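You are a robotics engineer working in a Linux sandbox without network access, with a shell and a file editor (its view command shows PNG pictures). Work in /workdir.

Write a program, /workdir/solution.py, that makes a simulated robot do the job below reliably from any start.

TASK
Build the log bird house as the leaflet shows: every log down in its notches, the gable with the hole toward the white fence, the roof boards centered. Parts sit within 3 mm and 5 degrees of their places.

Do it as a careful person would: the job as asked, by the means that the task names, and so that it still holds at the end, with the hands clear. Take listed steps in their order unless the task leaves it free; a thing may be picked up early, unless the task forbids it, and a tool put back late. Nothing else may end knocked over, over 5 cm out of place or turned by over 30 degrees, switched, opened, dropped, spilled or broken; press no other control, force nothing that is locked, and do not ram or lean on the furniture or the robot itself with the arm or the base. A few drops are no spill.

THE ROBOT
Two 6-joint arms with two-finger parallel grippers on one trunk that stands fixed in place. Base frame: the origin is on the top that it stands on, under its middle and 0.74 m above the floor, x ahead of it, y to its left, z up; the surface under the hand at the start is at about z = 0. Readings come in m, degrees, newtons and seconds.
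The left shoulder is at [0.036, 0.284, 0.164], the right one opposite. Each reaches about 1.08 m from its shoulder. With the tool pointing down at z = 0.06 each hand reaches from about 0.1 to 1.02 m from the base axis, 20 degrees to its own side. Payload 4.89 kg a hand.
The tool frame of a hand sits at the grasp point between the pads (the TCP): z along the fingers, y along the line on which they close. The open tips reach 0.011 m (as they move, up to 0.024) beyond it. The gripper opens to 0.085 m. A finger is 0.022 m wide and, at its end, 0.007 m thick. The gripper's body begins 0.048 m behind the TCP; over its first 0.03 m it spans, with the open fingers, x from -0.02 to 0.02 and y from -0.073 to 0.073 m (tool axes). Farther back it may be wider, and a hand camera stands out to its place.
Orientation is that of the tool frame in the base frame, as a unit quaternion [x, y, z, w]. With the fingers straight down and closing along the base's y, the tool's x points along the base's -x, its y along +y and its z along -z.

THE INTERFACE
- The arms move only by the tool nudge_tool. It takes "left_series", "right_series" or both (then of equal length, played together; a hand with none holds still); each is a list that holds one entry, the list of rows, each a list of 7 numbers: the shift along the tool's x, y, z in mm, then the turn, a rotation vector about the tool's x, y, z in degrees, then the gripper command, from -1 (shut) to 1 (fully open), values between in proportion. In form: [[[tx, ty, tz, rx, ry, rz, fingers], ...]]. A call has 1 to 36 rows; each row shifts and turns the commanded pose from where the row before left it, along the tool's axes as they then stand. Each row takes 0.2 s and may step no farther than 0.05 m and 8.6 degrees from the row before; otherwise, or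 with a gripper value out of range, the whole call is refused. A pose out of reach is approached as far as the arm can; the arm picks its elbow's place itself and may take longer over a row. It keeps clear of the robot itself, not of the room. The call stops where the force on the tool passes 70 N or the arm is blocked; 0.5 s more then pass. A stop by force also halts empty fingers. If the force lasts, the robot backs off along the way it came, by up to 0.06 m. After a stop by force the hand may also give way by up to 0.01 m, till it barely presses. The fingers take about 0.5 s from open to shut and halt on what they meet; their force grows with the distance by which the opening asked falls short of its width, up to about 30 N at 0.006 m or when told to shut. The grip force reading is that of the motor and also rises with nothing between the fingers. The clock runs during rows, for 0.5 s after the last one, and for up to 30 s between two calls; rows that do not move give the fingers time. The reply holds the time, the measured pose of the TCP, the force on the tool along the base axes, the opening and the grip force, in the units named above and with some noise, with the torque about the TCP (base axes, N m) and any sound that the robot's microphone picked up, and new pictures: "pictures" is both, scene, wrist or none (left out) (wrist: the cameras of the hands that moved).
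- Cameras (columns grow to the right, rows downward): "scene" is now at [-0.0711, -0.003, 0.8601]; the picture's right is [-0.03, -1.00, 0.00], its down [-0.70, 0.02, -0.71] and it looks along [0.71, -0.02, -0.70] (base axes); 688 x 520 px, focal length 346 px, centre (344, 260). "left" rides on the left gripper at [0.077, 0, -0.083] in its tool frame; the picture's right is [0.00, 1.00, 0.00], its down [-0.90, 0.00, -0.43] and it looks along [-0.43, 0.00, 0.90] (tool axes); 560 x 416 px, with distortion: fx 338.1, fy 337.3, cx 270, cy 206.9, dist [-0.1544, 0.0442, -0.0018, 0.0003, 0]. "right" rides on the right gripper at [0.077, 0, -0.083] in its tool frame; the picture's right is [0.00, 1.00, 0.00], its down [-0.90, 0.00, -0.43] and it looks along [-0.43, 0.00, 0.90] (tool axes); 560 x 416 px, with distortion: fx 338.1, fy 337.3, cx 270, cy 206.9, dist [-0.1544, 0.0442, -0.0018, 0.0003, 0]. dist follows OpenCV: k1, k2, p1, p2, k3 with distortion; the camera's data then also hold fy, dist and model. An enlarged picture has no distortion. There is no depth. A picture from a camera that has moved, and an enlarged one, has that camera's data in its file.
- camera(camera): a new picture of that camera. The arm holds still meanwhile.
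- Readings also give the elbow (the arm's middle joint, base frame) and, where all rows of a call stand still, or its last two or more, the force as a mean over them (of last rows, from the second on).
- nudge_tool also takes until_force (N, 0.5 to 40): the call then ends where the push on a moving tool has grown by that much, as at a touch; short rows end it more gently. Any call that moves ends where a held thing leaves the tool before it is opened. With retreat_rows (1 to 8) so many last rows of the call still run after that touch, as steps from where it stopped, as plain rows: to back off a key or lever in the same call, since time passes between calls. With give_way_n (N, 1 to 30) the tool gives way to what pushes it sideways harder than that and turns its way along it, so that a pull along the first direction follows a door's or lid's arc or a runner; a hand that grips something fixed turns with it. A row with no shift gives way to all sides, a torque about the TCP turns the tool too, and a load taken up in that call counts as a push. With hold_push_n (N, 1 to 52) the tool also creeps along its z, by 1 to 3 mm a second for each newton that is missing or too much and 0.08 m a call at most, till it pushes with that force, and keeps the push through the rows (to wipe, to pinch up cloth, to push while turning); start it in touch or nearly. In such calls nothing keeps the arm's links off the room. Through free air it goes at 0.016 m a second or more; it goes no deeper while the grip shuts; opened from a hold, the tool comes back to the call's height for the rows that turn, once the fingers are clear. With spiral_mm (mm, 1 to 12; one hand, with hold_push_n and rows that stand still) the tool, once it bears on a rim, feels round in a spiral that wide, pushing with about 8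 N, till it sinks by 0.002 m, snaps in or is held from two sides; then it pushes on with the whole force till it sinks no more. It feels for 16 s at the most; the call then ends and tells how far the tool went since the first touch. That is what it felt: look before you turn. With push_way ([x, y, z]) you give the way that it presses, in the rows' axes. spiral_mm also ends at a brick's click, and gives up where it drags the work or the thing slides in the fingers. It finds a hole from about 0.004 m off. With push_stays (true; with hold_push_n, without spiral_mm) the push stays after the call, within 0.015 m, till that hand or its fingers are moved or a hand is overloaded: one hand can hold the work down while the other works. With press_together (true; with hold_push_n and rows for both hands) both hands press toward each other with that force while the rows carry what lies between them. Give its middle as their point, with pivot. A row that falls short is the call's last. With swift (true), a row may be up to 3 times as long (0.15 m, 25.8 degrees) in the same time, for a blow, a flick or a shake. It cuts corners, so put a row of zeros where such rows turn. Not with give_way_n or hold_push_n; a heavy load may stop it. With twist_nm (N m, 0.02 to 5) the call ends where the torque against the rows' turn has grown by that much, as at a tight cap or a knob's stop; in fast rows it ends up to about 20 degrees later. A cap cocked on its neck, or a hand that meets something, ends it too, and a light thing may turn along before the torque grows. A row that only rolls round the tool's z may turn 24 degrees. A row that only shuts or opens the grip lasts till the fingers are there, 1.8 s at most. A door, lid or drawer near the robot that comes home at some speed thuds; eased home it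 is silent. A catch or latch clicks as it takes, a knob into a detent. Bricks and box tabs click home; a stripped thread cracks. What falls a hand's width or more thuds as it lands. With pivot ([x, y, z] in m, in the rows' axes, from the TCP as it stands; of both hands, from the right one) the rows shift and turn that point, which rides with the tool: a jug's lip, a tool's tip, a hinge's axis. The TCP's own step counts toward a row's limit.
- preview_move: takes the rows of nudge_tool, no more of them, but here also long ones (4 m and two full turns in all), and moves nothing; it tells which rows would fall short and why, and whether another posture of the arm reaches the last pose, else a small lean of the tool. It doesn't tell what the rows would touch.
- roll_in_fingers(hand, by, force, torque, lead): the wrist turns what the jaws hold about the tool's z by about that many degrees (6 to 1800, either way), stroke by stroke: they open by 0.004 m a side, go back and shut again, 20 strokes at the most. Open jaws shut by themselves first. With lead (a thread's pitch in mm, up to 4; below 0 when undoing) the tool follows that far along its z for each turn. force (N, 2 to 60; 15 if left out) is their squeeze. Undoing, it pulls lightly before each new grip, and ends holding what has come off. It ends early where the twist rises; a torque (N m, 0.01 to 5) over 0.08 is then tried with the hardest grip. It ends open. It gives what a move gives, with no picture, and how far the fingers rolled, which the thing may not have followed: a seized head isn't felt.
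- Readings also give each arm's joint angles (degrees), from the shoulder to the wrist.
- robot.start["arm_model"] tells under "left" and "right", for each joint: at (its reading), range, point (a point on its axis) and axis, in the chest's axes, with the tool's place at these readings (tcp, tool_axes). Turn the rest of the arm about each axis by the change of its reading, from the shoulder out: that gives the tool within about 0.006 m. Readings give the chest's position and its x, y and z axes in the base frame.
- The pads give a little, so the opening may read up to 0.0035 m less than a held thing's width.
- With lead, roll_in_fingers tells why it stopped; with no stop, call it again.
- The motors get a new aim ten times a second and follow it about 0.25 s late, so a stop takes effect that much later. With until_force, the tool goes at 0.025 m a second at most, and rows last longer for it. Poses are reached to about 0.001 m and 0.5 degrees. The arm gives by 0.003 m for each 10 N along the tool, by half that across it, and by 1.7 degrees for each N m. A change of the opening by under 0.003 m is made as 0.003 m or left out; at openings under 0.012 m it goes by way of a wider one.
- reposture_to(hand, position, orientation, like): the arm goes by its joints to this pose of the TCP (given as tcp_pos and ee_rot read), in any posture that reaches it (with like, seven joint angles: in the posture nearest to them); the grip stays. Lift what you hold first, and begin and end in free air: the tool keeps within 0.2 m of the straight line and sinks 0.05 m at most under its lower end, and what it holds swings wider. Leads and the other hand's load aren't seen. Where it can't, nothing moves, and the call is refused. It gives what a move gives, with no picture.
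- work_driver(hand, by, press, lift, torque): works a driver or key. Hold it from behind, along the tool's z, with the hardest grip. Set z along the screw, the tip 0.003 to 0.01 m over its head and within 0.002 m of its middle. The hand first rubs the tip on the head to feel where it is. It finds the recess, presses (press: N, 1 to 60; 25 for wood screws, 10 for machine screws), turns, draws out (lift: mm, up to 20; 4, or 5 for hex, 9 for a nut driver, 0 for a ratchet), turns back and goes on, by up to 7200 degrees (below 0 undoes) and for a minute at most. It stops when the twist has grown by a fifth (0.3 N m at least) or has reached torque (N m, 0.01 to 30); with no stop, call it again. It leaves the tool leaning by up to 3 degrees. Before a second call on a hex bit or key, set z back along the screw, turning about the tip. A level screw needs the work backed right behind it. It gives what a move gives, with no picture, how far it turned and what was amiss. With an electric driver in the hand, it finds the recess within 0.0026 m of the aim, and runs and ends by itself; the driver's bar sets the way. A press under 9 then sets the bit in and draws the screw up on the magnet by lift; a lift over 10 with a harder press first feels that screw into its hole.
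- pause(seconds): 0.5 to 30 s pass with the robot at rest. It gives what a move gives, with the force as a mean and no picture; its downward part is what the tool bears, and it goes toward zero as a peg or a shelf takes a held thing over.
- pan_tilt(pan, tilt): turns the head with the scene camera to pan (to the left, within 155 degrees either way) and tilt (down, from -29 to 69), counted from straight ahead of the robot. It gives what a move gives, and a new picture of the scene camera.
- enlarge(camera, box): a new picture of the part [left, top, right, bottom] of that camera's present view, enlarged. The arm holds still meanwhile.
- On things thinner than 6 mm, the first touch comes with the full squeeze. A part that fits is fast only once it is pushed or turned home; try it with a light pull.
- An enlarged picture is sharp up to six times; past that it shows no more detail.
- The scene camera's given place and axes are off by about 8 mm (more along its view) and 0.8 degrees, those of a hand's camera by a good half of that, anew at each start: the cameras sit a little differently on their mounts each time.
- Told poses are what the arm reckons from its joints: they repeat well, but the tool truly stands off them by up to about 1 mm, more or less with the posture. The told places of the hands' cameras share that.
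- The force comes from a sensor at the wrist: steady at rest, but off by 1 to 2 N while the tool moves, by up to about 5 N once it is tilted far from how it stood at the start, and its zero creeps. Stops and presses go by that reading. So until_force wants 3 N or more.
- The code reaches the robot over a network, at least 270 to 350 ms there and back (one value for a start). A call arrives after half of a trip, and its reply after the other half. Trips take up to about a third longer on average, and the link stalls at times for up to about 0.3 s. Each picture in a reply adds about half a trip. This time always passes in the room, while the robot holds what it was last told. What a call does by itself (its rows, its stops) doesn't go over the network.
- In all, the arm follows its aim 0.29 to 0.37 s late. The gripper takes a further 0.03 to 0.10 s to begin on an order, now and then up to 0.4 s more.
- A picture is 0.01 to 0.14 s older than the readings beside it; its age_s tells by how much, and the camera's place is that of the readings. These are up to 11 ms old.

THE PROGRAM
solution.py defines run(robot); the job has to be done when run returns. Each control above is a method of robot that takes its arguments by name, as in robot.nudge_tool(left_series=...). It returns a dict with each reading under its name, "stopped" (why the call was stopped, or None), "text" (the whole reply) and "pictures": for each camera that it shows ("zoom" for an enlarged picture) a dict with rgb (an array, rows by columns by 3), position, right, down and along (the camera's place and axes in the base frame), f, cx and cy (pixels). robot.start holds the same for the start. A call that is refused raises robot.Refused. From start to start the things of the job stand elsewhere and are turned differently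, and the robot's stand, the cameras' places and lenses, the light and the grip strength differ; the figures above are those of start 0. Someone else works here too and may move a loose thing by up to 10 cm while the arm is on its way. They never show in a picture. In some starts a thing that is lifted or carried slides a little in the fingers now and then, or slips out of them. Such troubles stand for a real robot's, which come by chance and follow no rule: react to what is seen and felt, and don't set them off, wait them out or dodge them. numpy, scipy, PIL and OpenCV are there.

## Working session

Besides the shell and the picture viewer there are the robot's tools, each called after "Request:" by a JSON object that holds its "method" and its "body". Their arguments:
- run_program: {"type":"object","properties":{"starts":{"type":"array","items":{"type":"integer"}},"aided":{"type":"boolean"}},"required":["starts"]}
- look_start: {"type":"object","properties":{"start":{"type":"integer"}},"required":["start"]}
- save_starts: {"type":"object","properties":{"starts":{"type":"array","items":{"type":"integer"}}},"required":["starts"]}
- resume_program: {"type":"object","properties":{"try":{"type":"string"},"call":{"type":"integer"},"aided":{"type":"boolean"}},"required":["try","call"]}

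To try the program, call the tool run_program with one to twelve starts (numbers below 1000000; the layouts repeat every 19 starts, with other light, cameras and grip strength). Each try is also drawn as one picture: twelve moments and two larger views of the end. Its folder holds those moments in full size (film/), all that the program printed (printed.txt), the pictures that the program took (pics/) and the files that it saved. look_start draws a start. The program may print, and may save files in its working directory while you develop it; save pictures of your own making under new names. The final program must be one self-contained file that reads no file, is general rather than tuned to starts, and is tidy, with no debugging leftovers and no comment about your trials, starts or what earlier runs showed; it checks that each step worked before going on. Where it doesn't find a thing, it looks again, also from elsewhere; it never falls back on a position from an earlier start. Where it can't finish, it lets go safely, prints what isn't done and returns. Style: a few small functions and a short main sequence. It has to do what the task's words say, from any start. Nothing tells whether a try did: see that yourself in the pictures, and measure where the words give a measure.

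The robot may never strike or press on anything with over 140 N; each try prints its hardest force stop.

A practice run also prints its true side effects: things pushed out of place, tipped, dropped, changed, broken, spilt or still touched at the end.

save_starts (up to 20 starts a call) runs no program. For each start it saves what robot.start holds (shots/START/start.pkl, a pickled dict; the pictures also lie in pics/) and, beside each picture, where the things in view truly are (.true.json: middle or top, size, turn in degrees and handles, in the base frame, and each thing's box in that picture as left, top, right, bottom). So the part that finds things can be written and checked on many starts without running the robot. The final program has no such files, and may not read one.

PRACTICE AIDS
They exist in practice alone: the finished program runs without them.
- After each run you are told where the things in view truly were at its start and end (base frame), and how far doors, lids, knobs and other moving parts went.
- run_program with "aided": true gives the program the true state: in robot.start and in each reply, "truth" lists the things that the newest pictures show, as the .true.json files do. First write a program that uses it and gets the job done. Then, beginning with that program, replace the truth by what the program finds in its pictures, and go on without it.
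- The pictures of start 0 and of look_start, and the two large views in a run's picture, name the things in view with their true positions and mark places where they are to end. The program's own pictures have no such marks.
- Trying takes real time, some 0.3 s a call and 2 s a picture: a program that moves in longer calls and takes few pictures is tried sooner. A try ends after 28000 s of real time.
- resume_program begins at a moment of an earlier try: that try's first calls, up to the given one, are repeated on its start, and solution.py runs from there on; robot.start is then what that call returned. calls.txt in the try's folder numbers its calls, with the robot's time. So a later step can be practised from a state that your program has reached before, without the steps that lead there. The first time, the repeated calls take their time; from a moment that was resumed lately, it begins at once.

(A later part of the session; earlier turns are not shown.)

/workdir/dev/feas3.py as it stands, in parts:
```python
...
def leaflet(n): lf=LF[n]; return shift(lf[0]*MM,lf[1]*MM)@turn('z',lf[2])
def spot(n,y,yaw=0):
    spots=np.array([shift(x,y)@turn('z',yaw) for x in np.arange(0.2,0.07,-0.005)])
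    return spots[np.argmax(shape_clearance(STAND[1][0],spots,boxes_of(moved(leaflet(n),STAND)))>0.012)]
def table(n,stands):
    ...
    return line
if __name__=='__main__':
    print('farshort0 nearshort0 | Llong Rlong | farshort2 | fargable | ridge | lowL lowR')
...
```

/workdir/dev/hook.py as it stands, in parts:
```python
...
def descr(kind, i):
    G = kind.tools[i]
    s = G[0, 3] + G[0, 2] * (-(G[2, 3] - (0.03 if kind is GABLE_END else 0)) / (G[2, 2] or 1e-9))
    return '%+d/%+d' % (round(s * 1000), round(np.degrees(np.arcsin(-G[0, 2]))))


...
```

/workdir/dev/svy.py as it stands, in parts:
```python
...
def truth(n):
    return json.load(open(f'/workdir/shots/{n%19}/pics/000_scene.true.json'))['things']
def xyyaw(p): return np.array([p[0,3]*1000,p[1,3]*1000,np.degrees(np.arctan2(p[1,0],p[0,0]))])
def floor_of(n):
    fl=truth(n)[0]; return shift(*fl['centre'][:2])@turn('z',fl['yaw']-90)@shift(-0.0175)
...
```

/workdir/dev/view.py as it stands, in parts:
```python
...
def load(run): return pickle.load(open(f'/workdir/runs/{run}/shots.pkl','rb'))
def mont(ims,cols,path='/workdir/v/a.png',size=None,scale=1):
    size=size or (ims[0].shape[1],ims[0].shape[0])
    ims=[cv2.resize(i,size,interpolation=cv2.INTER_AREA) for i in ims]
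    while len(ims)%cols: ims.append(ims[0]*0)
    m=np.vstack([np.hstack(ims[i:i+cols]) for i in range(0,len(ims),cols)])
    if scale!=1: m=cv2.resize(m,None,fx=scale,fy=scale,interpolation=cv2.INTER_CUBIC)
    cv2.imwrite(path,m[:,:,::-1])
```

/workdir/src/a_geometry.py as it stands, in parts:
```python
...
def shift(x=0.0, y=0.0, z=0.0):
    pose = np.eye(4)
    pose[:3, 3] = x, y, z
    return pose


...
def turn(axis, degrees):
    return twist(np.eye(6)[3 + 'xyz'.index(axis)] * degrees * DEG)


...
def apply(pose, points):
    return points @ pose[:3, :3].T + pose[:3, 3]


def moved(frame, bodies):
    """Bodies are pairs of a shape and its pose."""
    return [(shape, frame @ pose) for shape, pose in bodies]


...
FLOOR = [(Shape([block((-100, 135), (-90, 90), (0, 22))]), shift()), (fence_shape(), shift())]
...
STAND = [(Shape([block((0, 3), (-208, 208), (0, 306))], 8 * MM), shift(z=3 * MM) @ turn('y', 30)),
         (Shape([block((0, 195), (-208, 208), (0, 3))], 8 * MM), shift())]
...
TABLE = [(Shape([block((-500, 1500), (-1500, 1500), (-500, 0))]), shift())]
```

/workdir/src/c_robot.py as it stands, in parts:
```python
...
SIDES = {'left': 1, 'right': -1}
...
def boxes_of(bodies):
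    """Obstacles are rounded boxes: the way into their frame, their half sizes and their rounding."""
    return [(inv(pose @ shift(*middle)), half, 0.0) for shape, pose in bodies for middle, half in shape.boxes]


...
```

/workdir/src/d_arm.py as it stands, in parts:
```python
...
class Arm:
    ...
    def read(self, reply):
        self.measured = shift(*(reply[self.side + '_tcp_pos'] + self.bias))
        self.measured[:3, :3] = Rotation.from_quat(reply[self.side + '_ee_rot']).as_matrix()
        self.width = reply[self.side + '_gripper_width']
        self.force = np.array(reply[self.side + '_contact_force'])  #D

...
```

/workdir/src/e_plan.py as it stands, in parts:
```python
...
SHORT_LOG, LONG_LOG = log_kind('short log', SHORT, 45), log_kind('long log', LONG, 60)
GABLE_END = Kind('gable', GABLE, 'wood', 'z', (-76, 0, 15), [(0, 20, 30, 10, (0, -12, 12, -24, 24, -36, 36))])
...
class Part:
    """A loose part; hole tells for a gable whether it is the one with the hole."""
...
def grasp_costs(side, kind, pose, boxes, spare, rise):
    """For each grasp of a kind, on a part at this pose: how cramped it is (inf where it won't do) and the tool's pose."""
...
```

View /workdir/start0/pics/000_scene.png

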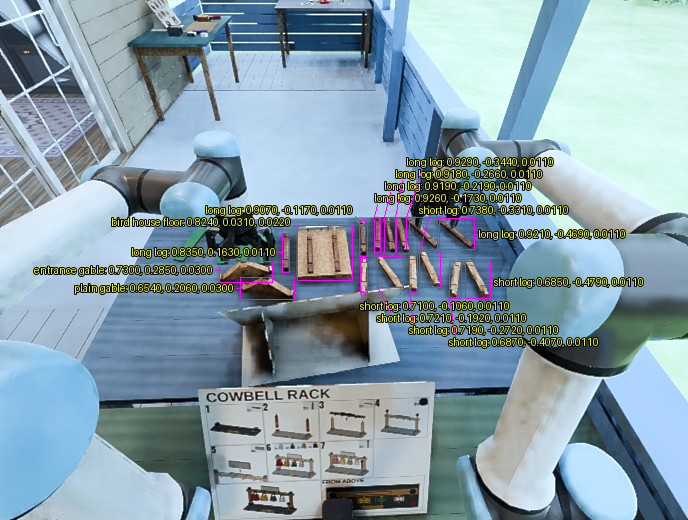

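```bash
cd /workdir && cat dev/lib.py dev/view.py dev/probe.py; time python3 dev/feas3.py; ls runs/010_start0 runs/010_start0/film
```

```text
import sys,glob,pickle,time
import numpy as np, cv2
np.set_printoptions(precision=2,suppress=True,linewidth=170)
def source(upto='z'):
    return ''.join(open(f).read() for f in sorted(glob.glob('/workdir/src/*.py')) if f.split('/')[-1][0]<=upto)
def draw(view,outlines,scale=2,hits=None):
    im=cv2.resize(view.rgb.clip(0,255).astype(np.uint8),None,fx=scale,fy=scale,interpolation=cv2.INTER_CUBIC)
    for o in outlines:
        if o.view is not view: continue
        off,cl=o.nearest_edges(1.2)
        for p,f,c in zip(o.pixels,off,cl):
            col=(0,255,0) if abs(f)<1 and c>0.5 else (255,0,0)
            q=((p+0.5)*scale-0.5)
            cv2.circle(im,(int(q[0]*16),int(q[1]*16)),16,col,-1,cv2.LINE_AA,4)
    return im
def mm(v): return np.array(v)/np.repeat([0.001,np.pi/180],3)
import pickle,cv2,numpy as np
def load(run): return pickle.load(open(f'/workdir/runs/{run}/shots.pkl','rb'))
def mont(ims,cols,path='/workdir/v/a.png',size=None,scale=1):
    size=size or (ims[0].shape[1],ims[0].shape[0])
    ims=[cv2.resize(i,size,interpolation=cv2.INTER_AREA) for i in ims]
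    while len(ims)%cols: ims.append(ims[0]*0)
    m=np.vstack([np.hstack(ims[i:i+cols]) for i in range(0,len(ims),cols)])
    if scale!=1: m=cv2.resize(m,None,fx=scale,fy=scale,interpolation=cv2.INTER_CUBIC)
    cv2.imwrite(path,m[:,:,::-1])


PROBES = [[[0.70711, 0.35355, 0.61237, 0.79358], [0.0, -0.86603, 0.5, -0.07122], [0.70711, -0.35355, -0.61237, 0.09675], [0.0, 0.0, 0.0, 1.0]], [[-0.61237, -0.64146, 0.4621, 0.68154], [-0.35355, 0.74501, 0.56565, -0.15504], [-0.70711, 0.18301, -0.68301, 0.11646], [0.0, 0.0, 0.0, 1.0]], [[0.86603, 0.12941, 0.48296, 0.63034], [0.0, -0.96593, 0.25882, -0.27113], [0.5, -0.22414, -0.83652, 0.12545], [0.0, 0.0, 0.0, 1.0]], [[-0.0, -0.86603, 0.5, 0.6009], [-0.96593, 0.12941, 0.22414, -0.28962], [-0.25882, -0.48296, -0.83652, 0.12769], [0.0, 0.0, 0.0, 1.0]], [[-0.0, 0.86603, 0.5, 0.6199], [0.86603, 0.25, -0.43301, 0.13345], [-0.5, 0.43301, -0.75, 0.21486], [0.0, 0.0, 0.0, 1.0]], [[-0.0, -0.70711, 0.70711, 0.85064], [-0.70711, -0.5, -0.5, 0.01387], [0.70711, -0.5, -0.5, 0.10524], [0.0, 0.0, 0.0, 1.0]], [[0.35355, 0.36237, 0.86237, 0.87081], [0.61237, -0.78657, 0.07946, 0.03649], [0.70711, 0.5, -0.5, 0.1024], [0.0, 0.0, 0.0, 1.0]], [[0.75, 0.21651, 0.625, 0.7975], [0.43301, -0.875, -0.21651, -0.23878], [0.5, 0.43301, -0.75, 0.13051], [0.0, 0.0, 0.0, 1.0]]]


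def run(robot):
    bench = Bench(robot)
    bench.stands = [shift(.0595,.0318),shift(.5628,.0577)@turn('z',-171.7)]
    bench.floor = shift(0.8065, 0.03)
    for arm in bench.arms:
        arm.asked = 0
        arm.follow(shift(z=0.42 - arm.pose[2, 3]) @ arm.pose, arm.rest)
    bench.shift_stand(shift(0.135))
    bench.stands = [shift(.135), shift(.5628,.0577)@turn('z',-171.7)]
    arm = bench.left
    for k, pose in enumerate(np.array(PROBES)):
        pose[:3, :3] = Rotation.from_matrix(pose[:3, :3]).as_matrix()
        try:
            bench.travel(arm, pose, moved(shift(z=-0.01), UNSEEN))
        except Trouble as t:
            print(k, t)
            continue
        for i in range(20):
            goal = shift(z=-0.002) @ arm.pose
            reply = arm.nudge([untwist(inv(arm.pose) @ goal)], pictures='none')
            arm.pose = goal
            if 'leant' in reply['text'] or reply['stopped']:
                print('HIT', k, robot._n)
                break
        arm.follow(pose, pace=0.3)
farshort0 nearshort0 | Llong Rlong | farshort2 | fargable | ridge | lowL lowR
 0 +65/+45       - |  +0/+0   +0/+0 |  +0/+0 +10/+16 | +10/+8  -10/+0 |+65/+45       - |+24/+35       - |  +0/+0   +0/+8 | -10/+0 +10/+35 | +0/+35  -10/+0 |
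 1 +65/+55       - |  +0/+0  +0/+16 | -10/-8 +30/+25 |+20/+16 +10/+16 |+65/+55       - |      -       - | -10/-8 +10/+16 | -10/+0 +60/+45 |+60/+35  -10/+0 |
 2       -       - |  +0/+0  +0/+16 | -10/-8 +30/+25 |+10/+16 +10/+16 |      -       - |      -       - |  +0/-8 +10/+16 | -10/+0 +60/+45 |+30/+25  -10/+0 |
 3 +65/+45       - |  +0/+0   +0/+0 |  +0/+0 +10/+16 |  +0/+8   +0/+8 |+65/+45       - |+24/+35       - |  +0/+0  +10/+8 | -10/+0 +30/+35 | +0/+35  -10/+0 |
 4       -       - |  +0/+8   +0/+0 | +10/+8 +10/+16 |+10/+25   +0/-8 |      - +65/+55 |      -       - | +0/+16   +0/+8 | -10/+0 +10/+35 |+60/+35  -10/+0 |
 5 +65/+55       - |  +0/+0   +0/+0 |  +0/+0 +10/+16 |  +0/+8   +0/+8 |+65/+45       - |+36/+35       - |  +0/+0   +0/+8 | -10/+0 +30/+35 |+10/+35  -10/+0 |
 6 +65/+55       - |  +0/+0   +0/+0 | -10/+0 +10/+16 | +0/+16  -20/+0 |+65/+55       - |      -       - |  +0/+8   +0/+8 | -10/+0 +10/+35 |+10/+35  -10/+0 |
 7 +65/+45       - |  +0/+0   +0/+0 |  +0/+0  +0/+16 |  +0/+8   +0/+0 |+10/+16       - |+12/+16 +24/+35 |  +0/+0   +0/+8 | -10/+0 +10/+35 | +0/+25  -10/+0 |
 8 +20/+25       - |  +0/+0   +0/+0 |  +0/+0 +20/+16 |  +0/+0  +10/+8 |+10/+16       - | +0/+16       - |  +0/+0  +10/+8 | -10/+0 +30/+35 | +0/+25  -10/+0 |
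 9       - +65/+55 |  +0/+8   +0/+0 | -20/-8 +20/+16 |+10/+25   +0/+8 |      - +65/+55 |      -       - | +0/+16  +10/+8 | -20/+0 +10/+45 |+30/+35  -10/+0 |
10   +0/+8   +0/+0 |  +0/+0   +0/+0 |  +0/+0   +0/+0 |  +0/+0   +0/+0 |  +0/+8   +0/+0 |  +0/+0   +0/+0 |  +0/+0   +0/+0 | -10/+0  -10/+8 | +0/+25  -10/+0 |
11       - +20/+45 |  +0/+8   +0/+0 | +0/+16   +0/+0 |+20/+25   +0/+0 |      - +20/+35 |      - +24/+25 | +0/+16   +0/+0 | -10/+0  +0/+25 |      -  -10/+0 |
runs/010_start0:
calls.txt
film
film.png
log.pkl
n000_sight.jpg
n001_sight.jpg
n002_seated.jpg
n003_sight.jpg
n004_sight.jpg
n005_sight.jpg
n006_sight.jpg
n007_sight.jpg
n008_sight.jpg
pics
printed.txt
solution.py
state.pkl

runs/010_start0/film:
00_0s.png
01_20s.png
02_42s.png
03_65s.png
04_90s.png
05_107s.png
06_132s.png
07_159s.png
08_190s.png
09_255s.png
10_311s.png
11_363s.png
real	0m15.306s
user	0m15.172s
sys	0m0.076s
```

View /workdir/runs/010_start0/film.png

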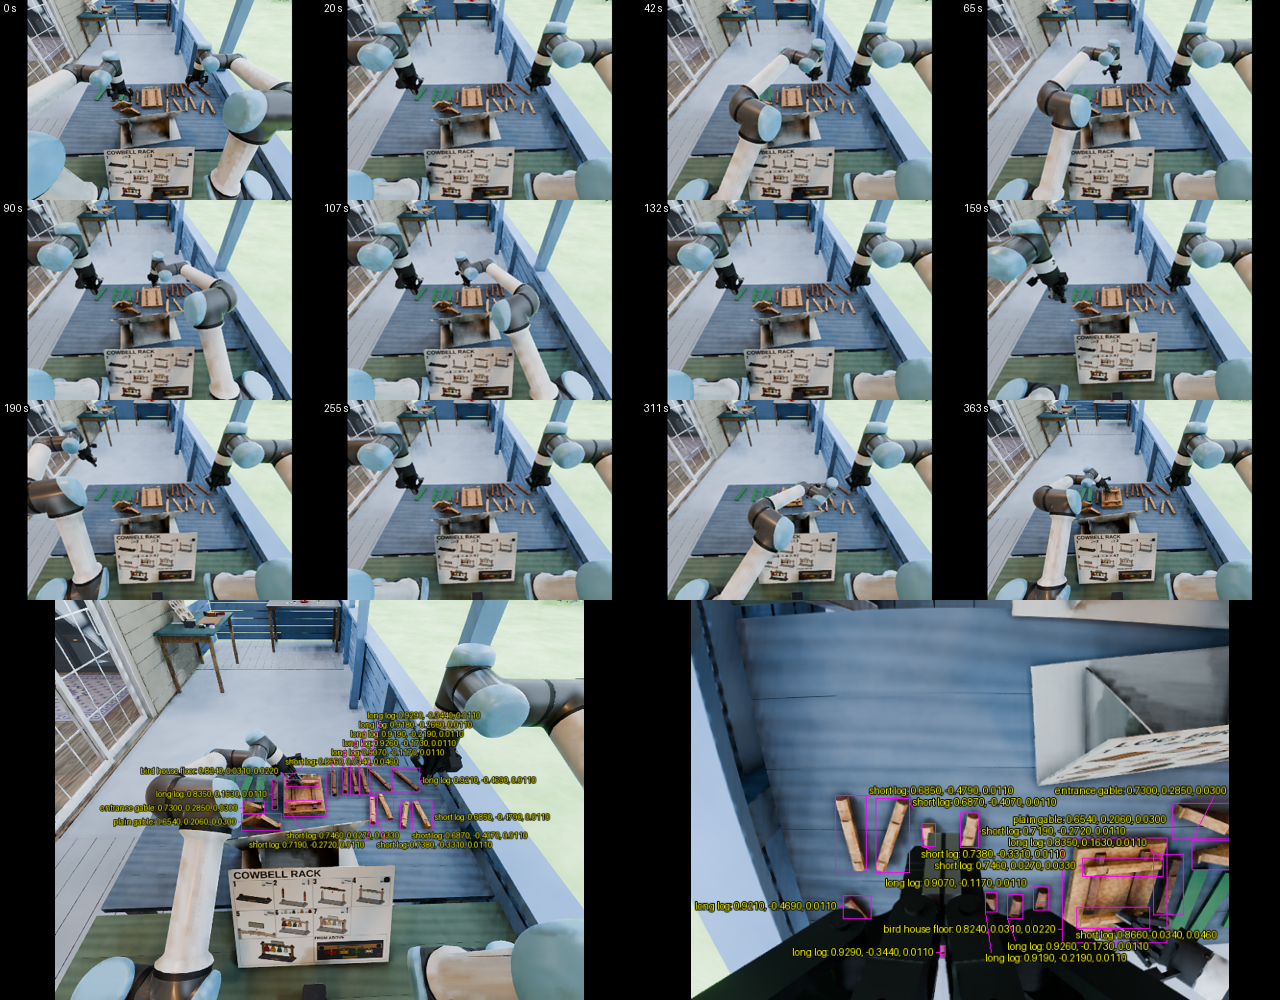

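```bash
cd /workdir && cat > dev/feas4.py <<'E'
exec(open('/workdir/dev/feas3.py').read().split("if __name__")[0])
print('no stands')
for n in range(12): print('%2d'%n,table(n,[]), xyyaw(floor_of(n)).round())
print('leaflet only')
for n in range(12): print('%2d'%n,table(n,[leaflet(n)]))
print('cowbell only')
for n in range(12): print('%2d'%n,table(n,[spot(n,0)]))
E
time python3 dev/feas4.py; python3 - <<'E'
import sys; sys.path.insert(0,'/workdir/dev')
exec(open('/workdir/dev/svy.py').read())
print([xyyaw(floor_of(n)).round().tolist() for n in range(19)])
E
```

```text
no stands
 0   +0/+0  +0/+16 |  +0/+0   +0/+0 |  +0/+0   +0/+0 |  +0/+0   +0/+0 |  +0/+8 +10/+16 |  +0/+8  +0/+25 |  +0/+0  -10/+0 | -10/+0  +0/+35 | +0/+25  -10/+0 | [807.  30.   3.]
 1  +0/+35  +0/+35 |  +0/+0   +0/+0 |  +0/+0  +0/+16 |  +0/+8   +0/+0 |+10/+35 +10/+35 | +0/+45 +24/+35 |  +0/-8  +0/+16 | -10/+0 +10/+45 |+20/+25  -10/+0 | [860.  28.  -3.]
 2  +0/+35 +20/+25 |  +0/+0   +0/+0 |  +0/+0  +0/+16 | -10/+0   +0/+0 |+20/+35  +0/+35 |+12/+45 +12/+35 |  +0/-8  +0/+16 | -10/+0 +20/+45 | +0/+25  -10/+0 | [856.  32. 175.]
 3   +0/+8  +0/+25 |  +0/+0   +0/+0 |  +0/+0   +0/+8 |  +0/+0   +0/+0 |  +0/+8 +10/+25 | +0/+16  +0/+35 |  +0/+0   +0/+8 | -10/+0 +10/+35 | +0/+25  -10/+0 | [820.  48.   2.]
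 4 +10/+25  +0/+16 |  +0/+0   +0/+0 |  +0/+0   +0/+0 |  +0/+8   +0/+0 | +0/+35 +10/+16 |+12/+35  +0/+25 |  +0/+8  -10/+0 | -10/+0 +10/+35 |+10/+35  -10/+0 | [837. -30.  -1.]
 5   +0/+8  +0/+16 |  +0/+0   +0/+0 |  +0/+0   +0/+8 |  +0/+0   +0/+0 | +10/+8 +20/+16 | +0/+16  +0/+25 |  +0/+0   +0/+8 | -10/+0  +0/+35 | +0/+25  -10/+0 | [816.  30.   0.]
 6   +0/+8  +10/+8 |  +0/+0   +0/+0 |  +0/+0   +0/+0 |  +0/+0   +0/+0 | +10/+8  +0/+16 | +0/+16  +0/+25 |  +0/+0   +0/+0 | -10/+0 +10/+35 | +0/+35  -10/+0 | [ 809.   10. -178.]
 7   +0/+0   +0/+8 |  +0/+0   +0/+0 |  +0/+0   +0/+0 |  +0/+0   +0/+0 |  +0/+0  +0/+16 |  +0/+0  +0/+16 |  +0/+0   +0/+0 | -10/+0  +0/+35 | +0/+25  -10/+0 | [787.  44.   0.]
 8   +0/+0 +20/+25 |  +0/+0   +0/+0 |  +0/+0   +0/+8 |  +0/+0   +0/+0 |  +0/+0  +0/+35 |  +0/+0 +12/+35 |  +0/+0   +0/+8 | -10/+0 +10/+35 | +0/+25  -10/+0 | [795.  95.   7.]
 9  +0/+45 +20/+16 |  +0/+0   +0/+0 |  +0/+0   +0/+8 |  +0/+8   +0/+0 |+20/+45  +0/+25 | +0/+55 +12/+25 | -10/-8   +0/+8 | -10/+0 +10/+35 |+30/+35  -10/+0 | [853. -20.  -5.]
10   +0/+0   +0/+0 |  +0/+0   +0/+0 |  +0/+0   +0/+0 |  +0/+0   +0/+0 |  +0/+0   +0/+0 |  +0/+0   +0/+0 |  +0/+0   +0/+0 | -10/+0  -10/+8 | +0/+25  -10/+0 | [701. -74.  -5.]
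11  +0/+25   +0/+0 |  +0/+0   +0/+0 |  +0/+0   +0/+0 | +0/+16   +0/+0 |+10/+25   +0/+0 | +0/+35   +0/+0 | +0/+16   +0/+0 | -10/+0 -10/+16 |+20/+45  -10/+0 | [810. -94.   2.]
leaflet only
 0 +10/+16  +0/+25 |  +0/+0   +0/+0 |  +0/+0   +0/+0 |  +0/+0   +0/+0 | +10/+8 +10/+16 | +0/+16  +0/+25 |  +0/+0  -10/+0 | -10/+0  +0/+35 | +0/+35  -10/+0 |
 1 +20/+45       - |  +0/+0   +0/+0 |  +0/+0 +10/+16 |  +0/+8   +0/+8 |+10/+45       - | +0/+45       - |  +0/-8  +0/+16 | -10/+0 +60/+45 |+30/+25  -10/+0 |
 2       - +10/+35 |  +0/+0   +0/+0 |  +0/+0 +10/+16 | -20/+0   +0/+8 |      - +10/+35 |      - +12/+35 |  +0/-8  +0/+16 | -10/+0 +60/+45 |+10/+25  -10/+0 |
 3  +10/+8       - |  +0/+0   +0/+0 |  +0/+0  +10/+8 |  +0/+0   +0/+0 |  +0/+8 +20/+45 | +0/+16 +24/+35 |  +0/+0   +0/+8 | -10/+0 +30/+35 | +0/+25  -10/+0 |
 4 +65/+45 +65/+25 |  +0/+0   +0/+0 |  +0/+0   +0/+8 | +10/+8   +0/+0 |+20/+45 +20/+25 |+24/+35 +24/+25 |  +0/+8  -10/+0 | -10/+0 +10/+35 |+30/+35  -10/+0 |
 5  +10/+8 +20/+35 |  +0/+0   +0/+0 |  +0/+0   +0/+8 |  +0/+0   +0/+0 | +10/+8 +20/+25 | +0/+16 +12/+25 |  +0/+0   +0/+8 | -10/+0 +10/+35 | +0/+25  -10/+0 |
 6 +20/+16  +0/+25 |  +0/+0   +0/+0 |  +0/+0   +0/+8 |  +0/+0   +0/+0 | +0/+16 +20/+16 | +0/+16  +0/+25 |  +0/+0   +0/+0 | -10/+0 +10/+35 | +0/+35  -10/+0 |
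 7   +0/+0  +0/+16 |  +0/+0   +0/+0 |  +0/+0   +0/+0 |  +0/+0   +0/+0 |  +0/+0  +0/+16 |  +0/+0  +0/+16 |  +0/+0   +0/+0 | -10/+0  +0/+35 | +0/+25  -10/+0 |
 8   +0/+0 +65/+45 |  +0/+0   +0/+0 |  +0/+0   +0/+8 |  +0/+0   +0/+0 |  +0/+0 +20/+35 |  +0/+0 +24/+35 |  +0/+0   +0/+8 | -10/+0 +10/+35 | +0/+25  -10/+0 |
 9 +65/+55 +20/+35 |  +0/+0   +0/+0 | -10/+0   +0/+8 | +0/+16   +0/+0 |+65/+55 +20/+25 |      - +24/+25 | -10/-8   +0/+8 | -10/+0 +10/+45 |+30/+35  -10/+0 |
10   +0/+0   +0/+0 |  +0/+0   +0/+0 |  +0/+0   +0/+0 |  +0/+0   +0/+0 |  +0/+0   +0/+0 |  +0/+0   +0/+0 |  +0/+0   +0/+0 | -10/+0  -10/+8 | +0/+25  -10/+0 |
11 +65/+45   +0/+0 |  +0/+0   +0/+0 |  +0/+0   +0/+0 | +0/+16   +0/+0 |+20/+35   +0/+0 |+12/+35   +0/+0 | +0/+16   +0/+0 | -10/+0 -10/+16 |      -  -10/+0 |
cowbell only
 0 +65/+45       - |  +0/+0   +0/+0 |  +0/+0 +10/+16 | +10/+8  -10/+0 |+65/+45       - |+24/+35       - |  +0/+0   +0/+8 | -10/+0 +10/+35 | +0/+35  -10/+0 |
 1 +65/+55       - |  +0/+0  +0/+16 | -10/-8 +30/+25 |+20/+16 +10/+16 |+65/+55       - |      -       - | -10/-8 +10/+16 | -10/+0 +60/+45 |+60/+35  -10/+0 |
 2 +65/+55       - |  +0/+0  +0/+16 | -10/-8 +30/+25 |+10/+16 +10/+16 |+65/+55       - |      -       - |  +0/-8 +10/+16 | -10/+0 +60/+45 |+30/+25  -10/+0 |
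 3 +65/+45       - |  +0/+0   +0/+0 |  +0/+0 +10/+16 |  +0/+8   +0/+8 |+65/+45       - |+24/+35       - |  +0/+0  +10/+8 | -10/+0 +30/+35 | +0/+35  -10/+0 |
 4       - +65/+55 |  +0/+8   +0/+0 | +10/+8 +10/+16 |+10/+25   +0/-8 |      - +65/+55 |      -       - | +0/+16   +0/+8 | -10/+0 +10/+35 |+60/+35  -10/+0 |
 5 +65/+55       - |  +0/+0   +0/+0 |  +0/+0 +10/+16 |  +0/+8   +0/+8 |+65/+45       - |+36/+35       - |  +0/+0   +0/+8 | -10/+0 +30/+35 |+10/+35  -10/+0 |
 6 +65/+55       - |  +0/+0   +0/+0 | -10/+0 +10/+16 | +0/+16  -20/+0 |+65/+55       - |      -       - |  +0/+8   +0/+8 | -10/+0 +10/+35 |+10/+35  -10/+0 |
 7 +65/+45       - |  +0/+0   +0/+0 |  +0/+0  +0/+16 |  +0/+8   +0/+0 |+10/+16       - |+12/+16 +24/+35 |  +0/+0   +0/+8 | -10/+0 +10/+35 | +0/+25  -10/+0 |
 8 +20/+25       - |  +0/+0   +0/+0 |  +0/+0 +20/+16 |  +0/+0  +10/+8 |+10/+16       - | +0/+16       - |  +0/+0  +10/+8 | -10/+0 +30/+35 | +0/+25  -10/+0 |
 9       - +65/+55 |  +0/+8   +0/+0 | -20/-8 +20/+16 |+10/+25   +0/+8 |      - +65/+55 |      -       - | +0/+16  +10/+8 | -20/+0 +10/+45 |+30/+35  -10/+0 |
10   +0/+8   +0/+0 |  +0/+0   +0/+0 |  +0/+0   +0/+0 |  +0/+0   +0/+0 |  +0/+8   +0/+0 |  +0/+0   +0/+0 |  +0/+0   +0/+0 | -10/+0  -10/+8 | +0/+25  -10/+0 |
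11       - +20/+45 |  +0/+8   +0/+0 | +0/+16   +0/+0 |+20/+25   +0/+0 |      - +20/+35 |      - +24/+25 | +0/+16   +0/+0 | -10/+0  +0/+25 |+60/+45  -10/+0 |
[[807.0, 30.0, 3.0], [860.0, 28.0, -3.0], [856.0, 32.0, 175.0], [820.0, 48.0, 2.0], [837.0, -30.0, -1.0], [816.0, 30.0, 0.0], [809.0, 10.0, -178.0], [787.0, 44.0, 0.0], [795.0, 95.0, 7.0], [853.0, -20.0, -5.0], [701.0, -74.0, -5.0], [810.0, -94.0, 2.0], [785.0, 4.0, -1.0], [808.0, 12.0, 2.0], [816.0, 30.0, 0.0], [846.0, 29.0, -6.0], [787.0, 37.0, -1.0], [816.0, 30.0, 0.0], [884.0, 39.0, 2.0]]
real	0m52.285s
user	0m52.388s
sys	0m0.068s
```

```bash
cd /workdir && python3 - <<'E'
import json
d=json.load(open('shots/0/pics/000_scene.true.json')); print(d.keys()); print(d['things'][0]); print(d['things'][1]); print({k:v for k,v in d.items() if k!='things'})
E
cat > dev/maps.py <<'E'
exec(open('/workdir/dev/svy.py').read())
def truth_all(n):
    out={}
    for c in ('scene','left','right'):
        for t in json.load(open(f'/workdir/shots/{n%19}/pics/000_{c}.true.json'))['things']:
            out[tuple(np.round(t['centre'],3))]=t
    return list(out.values())
if __name__=='__main__':
    ims=[]
    for n in range(19):
        im=np.full((200,390,3),255,np.uint8)
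        def px(p): return np.int32(np.c_[195-p[:,1]*300,(1.1-p[:,0])*300]*16)
        T=truth_all(n)
        for t in T:
            P=shift(*t['centre'][:2])@turn('z',t['yaw']); sx,sy=t['size'][:2]
            c=apply(P,np.array([[sx,sy,0],[sx,-sy,0],[-sx,-sy,0],[-sx,sy,0]])/2)
            nm=t['name']; col=(200,0,0) if 'short' in nm else (0,0,200) if 'long' in nm else (200,0,200) if 'gable' in nm else (0,160,0) if 'board' in nm else (120,120,120)
            cv2.fillPoly(im,[px(c)],col,cv2.LINE_AA,4)
        cv2.line(im,(0,162),(390,162),(0,0,0)); cv2.putText(im,'%d (%d)'%(n,len(T)),(3,14),0,.5,(0,0,0)); im[:,-1]=0; im[-1]=0
        ims.append(im)
    mont(ims,4)
E
python3 dev/maps.py
```

```text
dict_keys(['time_s', 'things'])
{'name': 'bird house floor', 'centre': [0.824, 0.031, 0.022], 'size': [0.18, 0.235, 0.043], 'yaw': 93.0, 'tilt': 0, 'foot_top_z': [0.0, 0.043], 'box': [297, 225, 352, 280]}
{'name': 'short log', 'centre': [0.71, -0.106, 0.011], 'size': [0.15, 0.02, 0.022], 'yaw': 174.0, 'tilt': 0, 'foot_top_z': [0.0, 0.022], 'box': [360, 258, 367, 292]}
{'time_s': 0.0}
```

View /workdir/v/a.png

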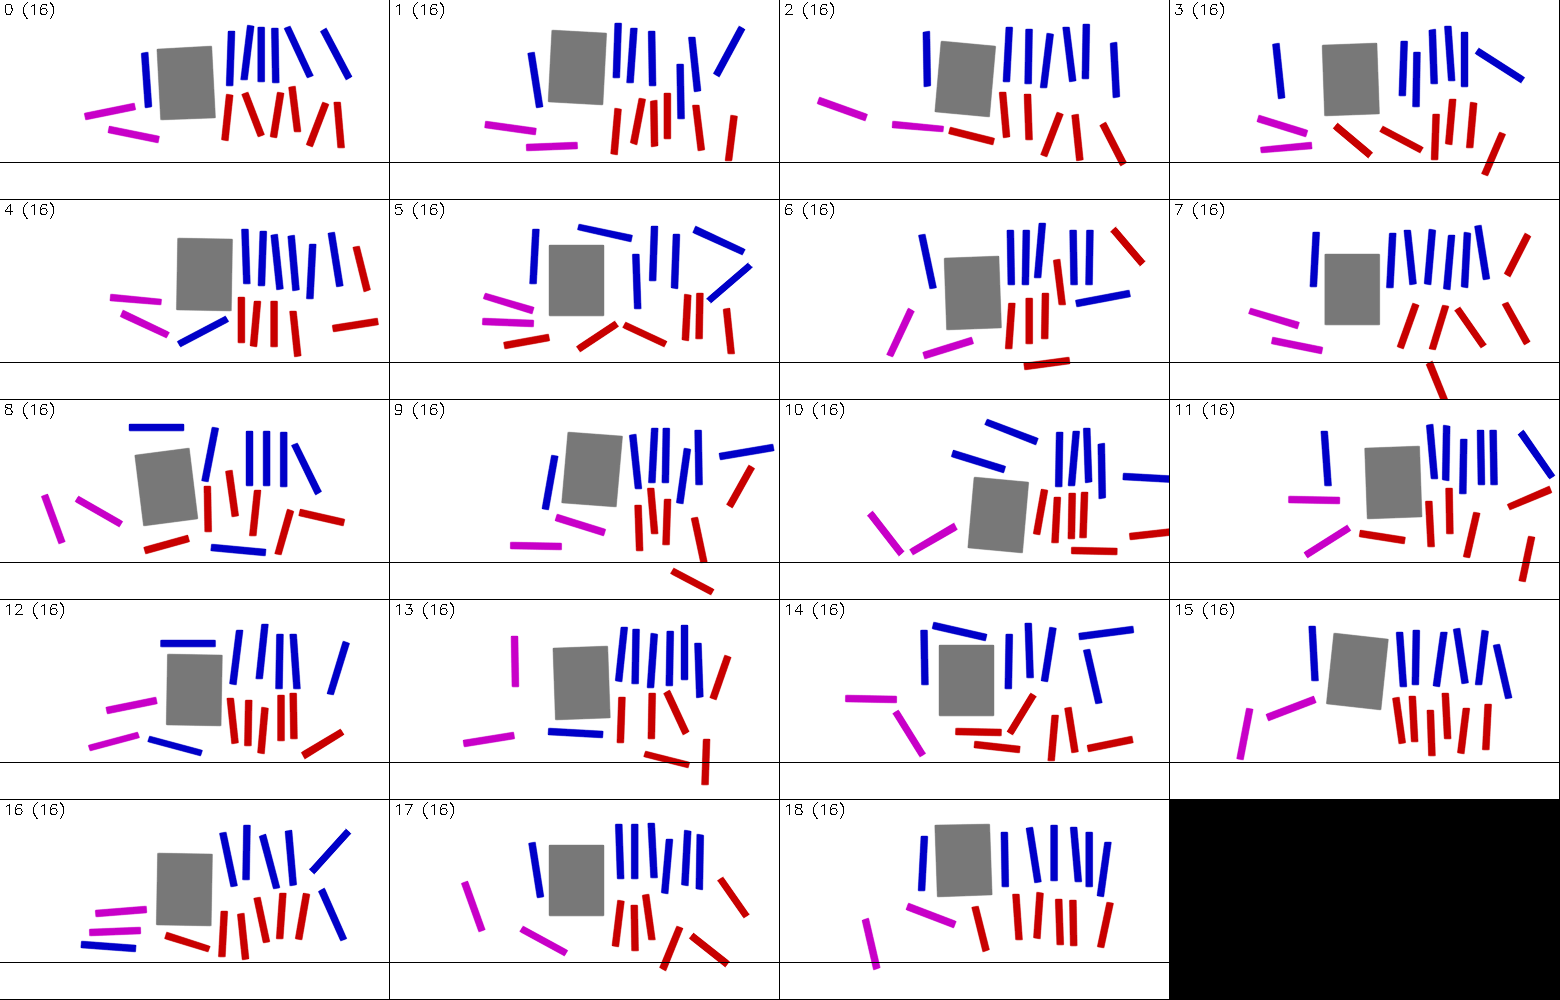

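```bash
cd /workdir && cat > dev/feas5.py <<'E'
exec(open('/workdir/dev/feas3.py').read().split("if __name__")[0])
def parts_of(n):
    out=[]
    for t in truth(n)[1:]:
        k=SHORT_LOG if 'short' in t['name'] else LONG_LOG if 'long' in t['name'] else GABLE_END
        out.append(Part(k,shift(*t['centre'][:2])@turn('z',t['yaw'])@k.rests[0]))
    return out
def picks(n,stands):
    F=floor_of(n); P=parts_of(n); fixed=TABLE+[b for s in stands for b in moved(s,STAND)]+moved(F,FLOOR); out=[]
    for p in P:
        best=(np.inf,'-')
        for side in SIDES:
            c,T=grasp_costs(side,p.kind,p.pose,boxes_of(fixed+[q.body for q in P if q is not p]),10,0.065)
            c=c+p.kind.costs; i=c.argmin()
            if c[i]<best[0]: best=(c[i],side[0].upper()+descr(p.kind,i))
        if best[0]>1.2: out.append('%s(%d,%d,%d)%s'%(p.kind.name[0],*xyyaw(p.pose),best[1]))
    return ' '.join(out)
if __name__=='__main__':
    for n in range(12):
        print(n,'with',picks(n,[spot(n,0),leaflet(n)])); print('   w/o',picks(n,[]))
E
time python3 dev/feas5.py
```

```text
0 with l(907,-117,178)R+10/+25 l(926,-173,173)R+30/+25 l(919,-219,-180)R-30/-16 l(918,-266,-179)R-30/-8
   w/o 
1 with l(933,-106,178)R+30/+25 l(917,-155,176)R+10/+25 l(907,-222,-179)R-42/-8
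   w/o 
2 with l(919,-108,177)R+20/+25 l(913,-177,179)R-30/-16 l(899,-238,173)R-30/-8 l(905,162,-179)L-42/-8
   w/o 
3 with l(912,-226,-178)R-30/-8 l(923,-281,-176)R-20/-8
   w/o 
4 with l(913,-168,-178)R-42/-16 l(906,-223,178)R-30/-16 l(895,-272,-174)R-20/-8
   w/o 
5 with l(993,-65,-102)- l(923,-227,178)R-42/-8 l(914,170,177)L-30/-16
   w/o l(993,-65,-102)R+10/+45
6 with l(910,-118,-179)R-42/-16 l(910,-168,179)R-42/-16 l(933,-215,-5)R-42/-25 l(897,160,-168)L+20/+25
   w/o 
7 with l(901,-86,177)R+20/+25 l(911,-149,-174)R-30/-16 l(912,-215,175)R-30/-16 l(894,-279,175)R-20/-8 l(903,169,177)L-30/-16
   w/o 
8 with l(921,-49,169)R-80/-16 l(602,-143,84)R+30/+35 l(906,-180,-180)R-30/-16 l(907,-237,180)R-42/-8 l(905,-294,180)R-20/-8 l(1008,130,90)-
   w/o l(1008,130,90)-
9 with l(896,-167,-174)R-30/-8 l(916,-226,177)R-42/-8 l(917,-268,179)R-30/-8
   w/o 
10 with l(996,-120,-111)- l(897,-10,-107)-
   w/o l(996,-120,-111)R+0/+35
11 with l(929,-222,-175)R-30/-16 l(925,-269,179)R-30/-8 l(907,131,4)L+10/+25
   w/o 
real	0m35.570s
user	0m35.678s
sys	0m0.067s
```

Request:
{"method": "save_starts", "body": {"starts": [19,20]}}

```text
shots/19: start.pkl, pics/000_scene.true.json, pics/000_right.true.json, pics/000_left.true.json
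shots/20: start.pkl, pics/000_scene.true.json, pics/000_right.true.json, pics/000_left.true.json
```

```bash
cd /workdir
cat > dev/feas6.py <<'E'
exec(open('/workdir/dev/feas5.py').read().split("if __name__")[0])
for s in (1,-1):
    stands=[shift(0.125,0.125*s),shift(0.535,0.22*s)@turn('z',180)]
    print('parked',s)
    for n in range(19): print('%2d'%n,table(n,stands))
stands=[shift(0.125,0.125),shift(0.535,0.22)@turn('z',180)]
for n in range(19): print(n,picks(n,stands))
E
time python3 dev/feas6.py
```

```text
Traceback (most recent call last):
  File "/workdir/dev/feas6.py", line 1, in <module>
    exec(open('/workdir/dev/feas5.py').read().split("if __name__")[0])
    ~~~~^^^^^^^^^^^^^^^^^^^^^^^^^^^^^^^^^^^^^^^^^^^^^^^^^^^^^^^^^^^^^^
  File "<string>", line 1
    exec(open('/workdir/dev/feas3.py').read().split("
                                                    ^
SyntaxError: unterminated string literal (detected at line 1)

real	0m0.024s
user	0m0.020s
sys	0m0.004s
```

```bash
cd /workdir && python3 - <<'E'
import re
s=open('dev/feas5.py').read().split('\n',1)[1].split("if __name__")[0]
f3=open('dev/feas3.py').read().split("if __name__")[0]
open('dev/flib.py','w').write(f3+s)
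s=open('dev/feas6.py').read().split('\n',1)[1]
open('dev/feas6.py','w').write("exec(open('/workdir/dev/flib.py').read())\n"+s)
import json
for a,b in((0,19),(1,20)):
    A,B=[json.load(open(f'shots/{k}/pics/000_scene.true.json'))['things'] for k in (a,b)]
    print([t['centre'] for t in A[:3]],[t['centre'] for t in B[:3]])
E
time python3 dev/feas6.py
```

```text
[[0.824, 0.031, 0.022], [0.71, -0.106, 0.011], [0.721, -0.192, 0.011]] [[0.824, 0.031, 0.022], [0.71, -0.106, 0.011], [0.721, -0.192, 0.011]]
[[0.877, 0.027, 0.022], [0.663, -0.102, 0.011], [0.697, -0.175, 0.011]] [[0.877, 0.027, 0.022], [0.663, -0.102, 0.011], [0.697, -0.175, 0.011]]
parked 1
 0       -  +0/+16 |  +0/+0   +0/+0 |  +0/+8   +0/+8 | +0/+16   +0/+0 |      - +10/+16 |      -  +0/+25 |  +0/+8  -10/+0 | -10/+0  +0/+35 | +0/+35  -10/+0 |
 1       -  +0/+35 |+10/+16   +0/+0 | +0/+16 +20/+16 |+20/+25   +0/+0 |      - +10/+35 |      - +24/+35 | +0/+16  +0/+16 | -20/-8 +60/+45 |+60/+35  -10/+0 |
 2       - +20/+25 | +10/+8   +0/+0 | -30/-8 +10/+25 |+10/+25   +0/+0 |      -  +0/+35 |      - +12/+35 | -20/-8  +0/+16 | -20/-8 +60/+45 |-10/+55  -10/+0 |
 3       -  +0/+25 |  +0/+0   +0/+0 |  +0/+8  +0/+16 | +0/+16   +0/+0 |      - +10/+25 |      -  +0/+35 |  +0/+8   +0/+8 | -10/+0 +30/+35 | +0/+35  -10/+0 |
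 4       -  +0/+16 |+10/+16   +0/+0 |+10/+16   +0/+0 |+20/+25   +0/+0 |      - +10/+16 |      -  +0/+25 | +0/+16  -10/+0 | -20/+0 +10/+35 |+60/+35  -10/+0 |
 5       -  +0/+16 |  +0/+0   +0/+0 |  +0/-8  +10/+8 | +0/+16   +0/+0 |      - +20/+16 |      -  +0/+25 |  +0/+8   +0/+8 | -10/+0 +30/+35 |+10/+35  -10/+0 |
 6       -  +10/+8 |  +0/+0   +0/+0 |  +0/+8   +0/+8 |+10/+16   +0/+0 |      -  +0/+16 |      -  +0/+25 |  +0/+8   +0/+0 | -10/+0 +10/+35 |+10/+35  -10/+0 |
 7       -   +0/+8 |  +0/+0   +0/+0 |  +0/+0   +0/+8 |  +0/+8   +0/+0 |      -  +0/+16 |+36/+35  +0/+16 |  +0/+0   +0/+0 | -10/+0 +10/+35 | +0/+25  -10/+0 |
 8       - +20/+25 |  +0/+0   +0/+0 |  +0/+0  +0/+16 |  +0/+8   +0/+0 |+20/+25  +0/+35 |+12/+25 +12/+35 |  +0/+0   +0/+8 | -10/+0 +30/+35 | +0/+25  -10/+0 |
 9       - +20/+16 |+20/+16   +0/+0 |+10/+16   +0/+8 |+20/+25   +0/+0 |      -  +0/+25 |      - +12/+25 | +0/+16   +0/+8 | +0/+25 +10/+45 |+30/+35  -10/+0 |
10 +10/+16   +0/+0 |  +0/+0   +0/+0 |  +0/+0   +0/+0 |  +0/+0   +0/+0 | +10/+8   +0/+0 |  +0/+8   +0/+0 |  +0/+0   +0/+0 | -10/+0  -10/+8 | +0/+25  -10/+0 |
11       -   +0/+0 | +0/+16   +0/+0 |+10/+16   +0/+0 |+30/+25   +0/+0 |      -   +0/+0 |      -   +0/+0 |+10/+16   +0/+0 | -10/+0  +0/+25 |+60/+45  -10/+0 |
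12       -   +0/+0 |  +0/+0   +0/+0 |  +0/+0   +0/+0 | +10/+8   +0/+0 |      -   +0/+8 |      -   +0/+8 |  +0/+0   +0/+0 | -10/+0  +0/+35 | +0/+35  -10/+0 |
13       -  +10/+8 |  +0/+0   +0/+0 |  +0/+8   +0/+8 | +0/+16   +0/+0 |      -  +0/+16 |      -  +0/+25 |  +0/+8   +0/+0 | -10/+0  +0/+35 |+10/+35  -10/+0 |
14       -  +0/+16 |  +0/+0   +0/+0 |  +0/-8  +10/+8 | +0/+16   +0/+0 |      - +20/+16 |      -  +0/+25 |  +0/+8   +0/+8 | -10/+0 +30/+35 |+10/+35  -10/+0 |
15       -  +0/+25 | +10/+8   +0/+0 | -30/-8 +20/+16 |+10/+16   +0/+0 |      - +10/+25 |      -  +0/+35 | -10/-8  +10/+8 | -10/-8 +60/+45 |+30/+25  -10/+0 |
16       -   +0/+8 |  +0/+0   +0/+0 |  +0/+0   +0/+8 |  +0/+8   +0/+0 |      -  +10/+8 |      -  +0/+16 |  +0/+0   +0/+0 | -10/+0 +10/+35 | +0/+25  -10/+0 |
17       -  +0/+16 |  +0/+0   +0/+0 |  +0/-8  +10/+8 | +0/+16   +0/+0 |      - +20/+16 |      -  +0/+25 |  +0/+8   +0/+8 | -10/+0 +30/+35 |+10/+35  -10/+0 |
18       - +65/+55 |+65/+25   +0/+0 |+10/+25 +20/+25 |+30/+35   +0/+8 |      - +65/+55 |      -       - |+20/+16 +10/+16 | +0/+25 -60/-45 |+60/+35  -10/+0 |
parked -1
 0   +0/+0       - |  +0/+0   +0/+0 |  +0/+0 +10/+16 |  +0/+0   +0/+8 |  +0/+8       - |  +0/+8       - |  +0/+0   +0/+8 | -10/+0 +10/+35 | +0/+35  -10/+0 |
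 1  +0/+35       - |  +0/+0 +20/+16 |  +0/+0 +30/+35 |  +0/+8 +10/+25 |+10/+35       - | +0/+45       - |  +0/-8 +20/+16 | -10/+0 +60/+45 |-10/-35 -10/+16 |
 2  +0/+35       - |  +0/+0 +20/+16 |  +0/+0 +30/+35 | -10/+0 +10/+25 |+20/+35       - |+12/+45       - |  +0/-8 +20/+16 | -10/+0 -60/-55 |+30/+25 -10/+16 |
 3   +0/+8       - |  +0/+0  +10/+8 |  +0/+0 +10/+25 |  +0/+0  +0/+16 |  +0/+8       - | +0/+16       - |  +0/+0  +0/+16 | -10/+0 +60/+35 | +0/+35  -10/+0 |
 4 +10/+25       - |  +0/+0   +0/+8 |  +0/+0 +20/+16 | +0/+16  +10/+8 | +0/+35       - |+12/+35       - |  +0/+8  +10/+8 | -10/+0 +10/+35 |+60/+35  -10/+0 |
 5   +0/+8       - |  +0/+0   +0/+8 |  +0/+0 +20/+16 |  +0/+0  +10/+8 | +10/+8       - | +0/+16       - |  +0/+0  +10/+8 | -10/+0 +30/+45 |+10/+35  -10/+0 |
 6   +0/+8       - |  +0/+0   +0/+0 |  +0/+0 +10/+16 |  +0/+0   +0/+8 | +10/+8       - | +0/+16       - |  +0/+0   +0/+8 | -10/+0 +10/+35 | +0/+35  -10/+0 |
 7   +0/+0       - |  +0/+0   +0/+0 |  +0/+0  +0/+16 |  +0/+0   +0/+8 |  +0/+0       - |  +0/+0       - |  +0/+0   +0/+8 | -10/+0 +10/+35 | +0/+25  -10/+0 |
 8   +0/+0       - |  +0/+0   +0/+8 |  +0/+0  +0/+25 |  +0/+0  +0/+16 |  +0/+0       - |  +0/+0       - |  +0/+0  +0/+16 | -10/+0 +30/+35 | +0/+25  -10/+0 |
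 9  +0/+45       - |  +0/+0 +10/+16 |  +0/+0 +20/+25 | +0/+16 +10/+16 |+20/+45       - | +0/+55       - | -10/-8  +0/+16 | -10/+0 +30/+45 |+30/+35  -10/+0 |
10   +0/+0   +0/+0 |  +0/+0   +0/+0 |  +0/+0   +0/+0 |  +0/+0   +0/+0 |  +0/+0   +0/+0 |  +0/+0   +0/+0 |  +0/+0   +0/+0 | -10/+0 -10/+16 | +0/+25  -10/+0 |
11  +0/+25       - |  +0/+0   +0/+0 |  +0/+0   +0/-8 | +0/+25  -10/+0 |+10/+25       - | +0/+35       - | +0/+16   +0/+0 | -10/+0  +0/+25 |+60/+45  -10/+0 |
12   +0/+0       - |  +0/+0   +0/+0 |  +0/+0  +10/+8 |  +0/+0  -10/+0 |  +0/+8       - |  +0/+8       - |  +0/+0   +0/+0 | -10/+0  +0/+35 | +0/+25  -10/+0 |
13   +0/+8       - |  +0/+0   +0/+0 |  +0/+0 +10/+16 |  +0/+0   +0/+8 |  +0/+8       - | +0/+16       - |  +0/+0   +0/+8 | -10/+0 +10/+35 | +0/+35  -10/+0 |
14   +0/+8       - |  +0/+0   +0/+8 |  +0/+0 +20/+16 |  +0/+0  +10/+8 | +10/+8       - | +0/+16       - |  +0/+0  +10/+8 | -10/+0 +30/+45 |+10/+35  -10/+0 |
15 +10/+25       - |  +0/+0 +10/+16 |  +0/+0 +30/+25 |  +0/+0 +10/+16 | +0/+35       - | +0/+45       - | -20/+0 +10/+16 | -10/+0 +60/+45 |+10/+25  -10/+0 |
16   +0/+0       - |  +0/+0   +0/+0 |  +0/+0  +0/+16 |  +0/+0   +0/+8 |  +0/+0       - |  +0/+0       - |  +0/+0   +0/+8 | -10/+0 +10/+35 | +0/+25  -10/+0 |
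17   +0/+8       - |  +0/+0   +0/+8 |  +0/+0 +20/+16 |  +0/+0  +10/+8 | +10/+8       - | +0/+16       - |  +0/+0  +10/+8 | -10/+0 +30/+45 |+10/+35  -10/+0 |
18 +10/+35       - |  +0/+0       - |  +0/+0 +80/+25 | +10/+8 +30/+25 | +0/+45       - |+12/+45       - | +10/+8 +20/+25 | -10/+0 -60/-55 |+60/+35  +0/+25 |
0 
1 
2 l(905,162,-179)L-42/-16
3 l(865,289,6)L-30/-8
4 
5 l(993,-65,-102)R+10/+45 l(914,170,177)L-42/-25
6 l(897,160,-168)L+30/+25
7 l(903,169,177)L-42/-16
8 l(1008,130,90)-
9 
10 l(996,-120,-111)R+0/+35
11 l(907,131,4)L+30/+35
12 l(956,25,90)R+80/+55
13 g(896,235,1)L-36/-16
14 l(997,53,-103)- l(992,-436,97)- l(910,170,-179)L-42/-25
15 l(924,173,-177)L-80/-16
16 l(613,290,-94)L+30/+25
17 l(868,164,-171)L+10/+25
18 l(889,175,177)L-30/-16
real	1m24.459s
user	1m24.558s
sys	0m0.040s
```

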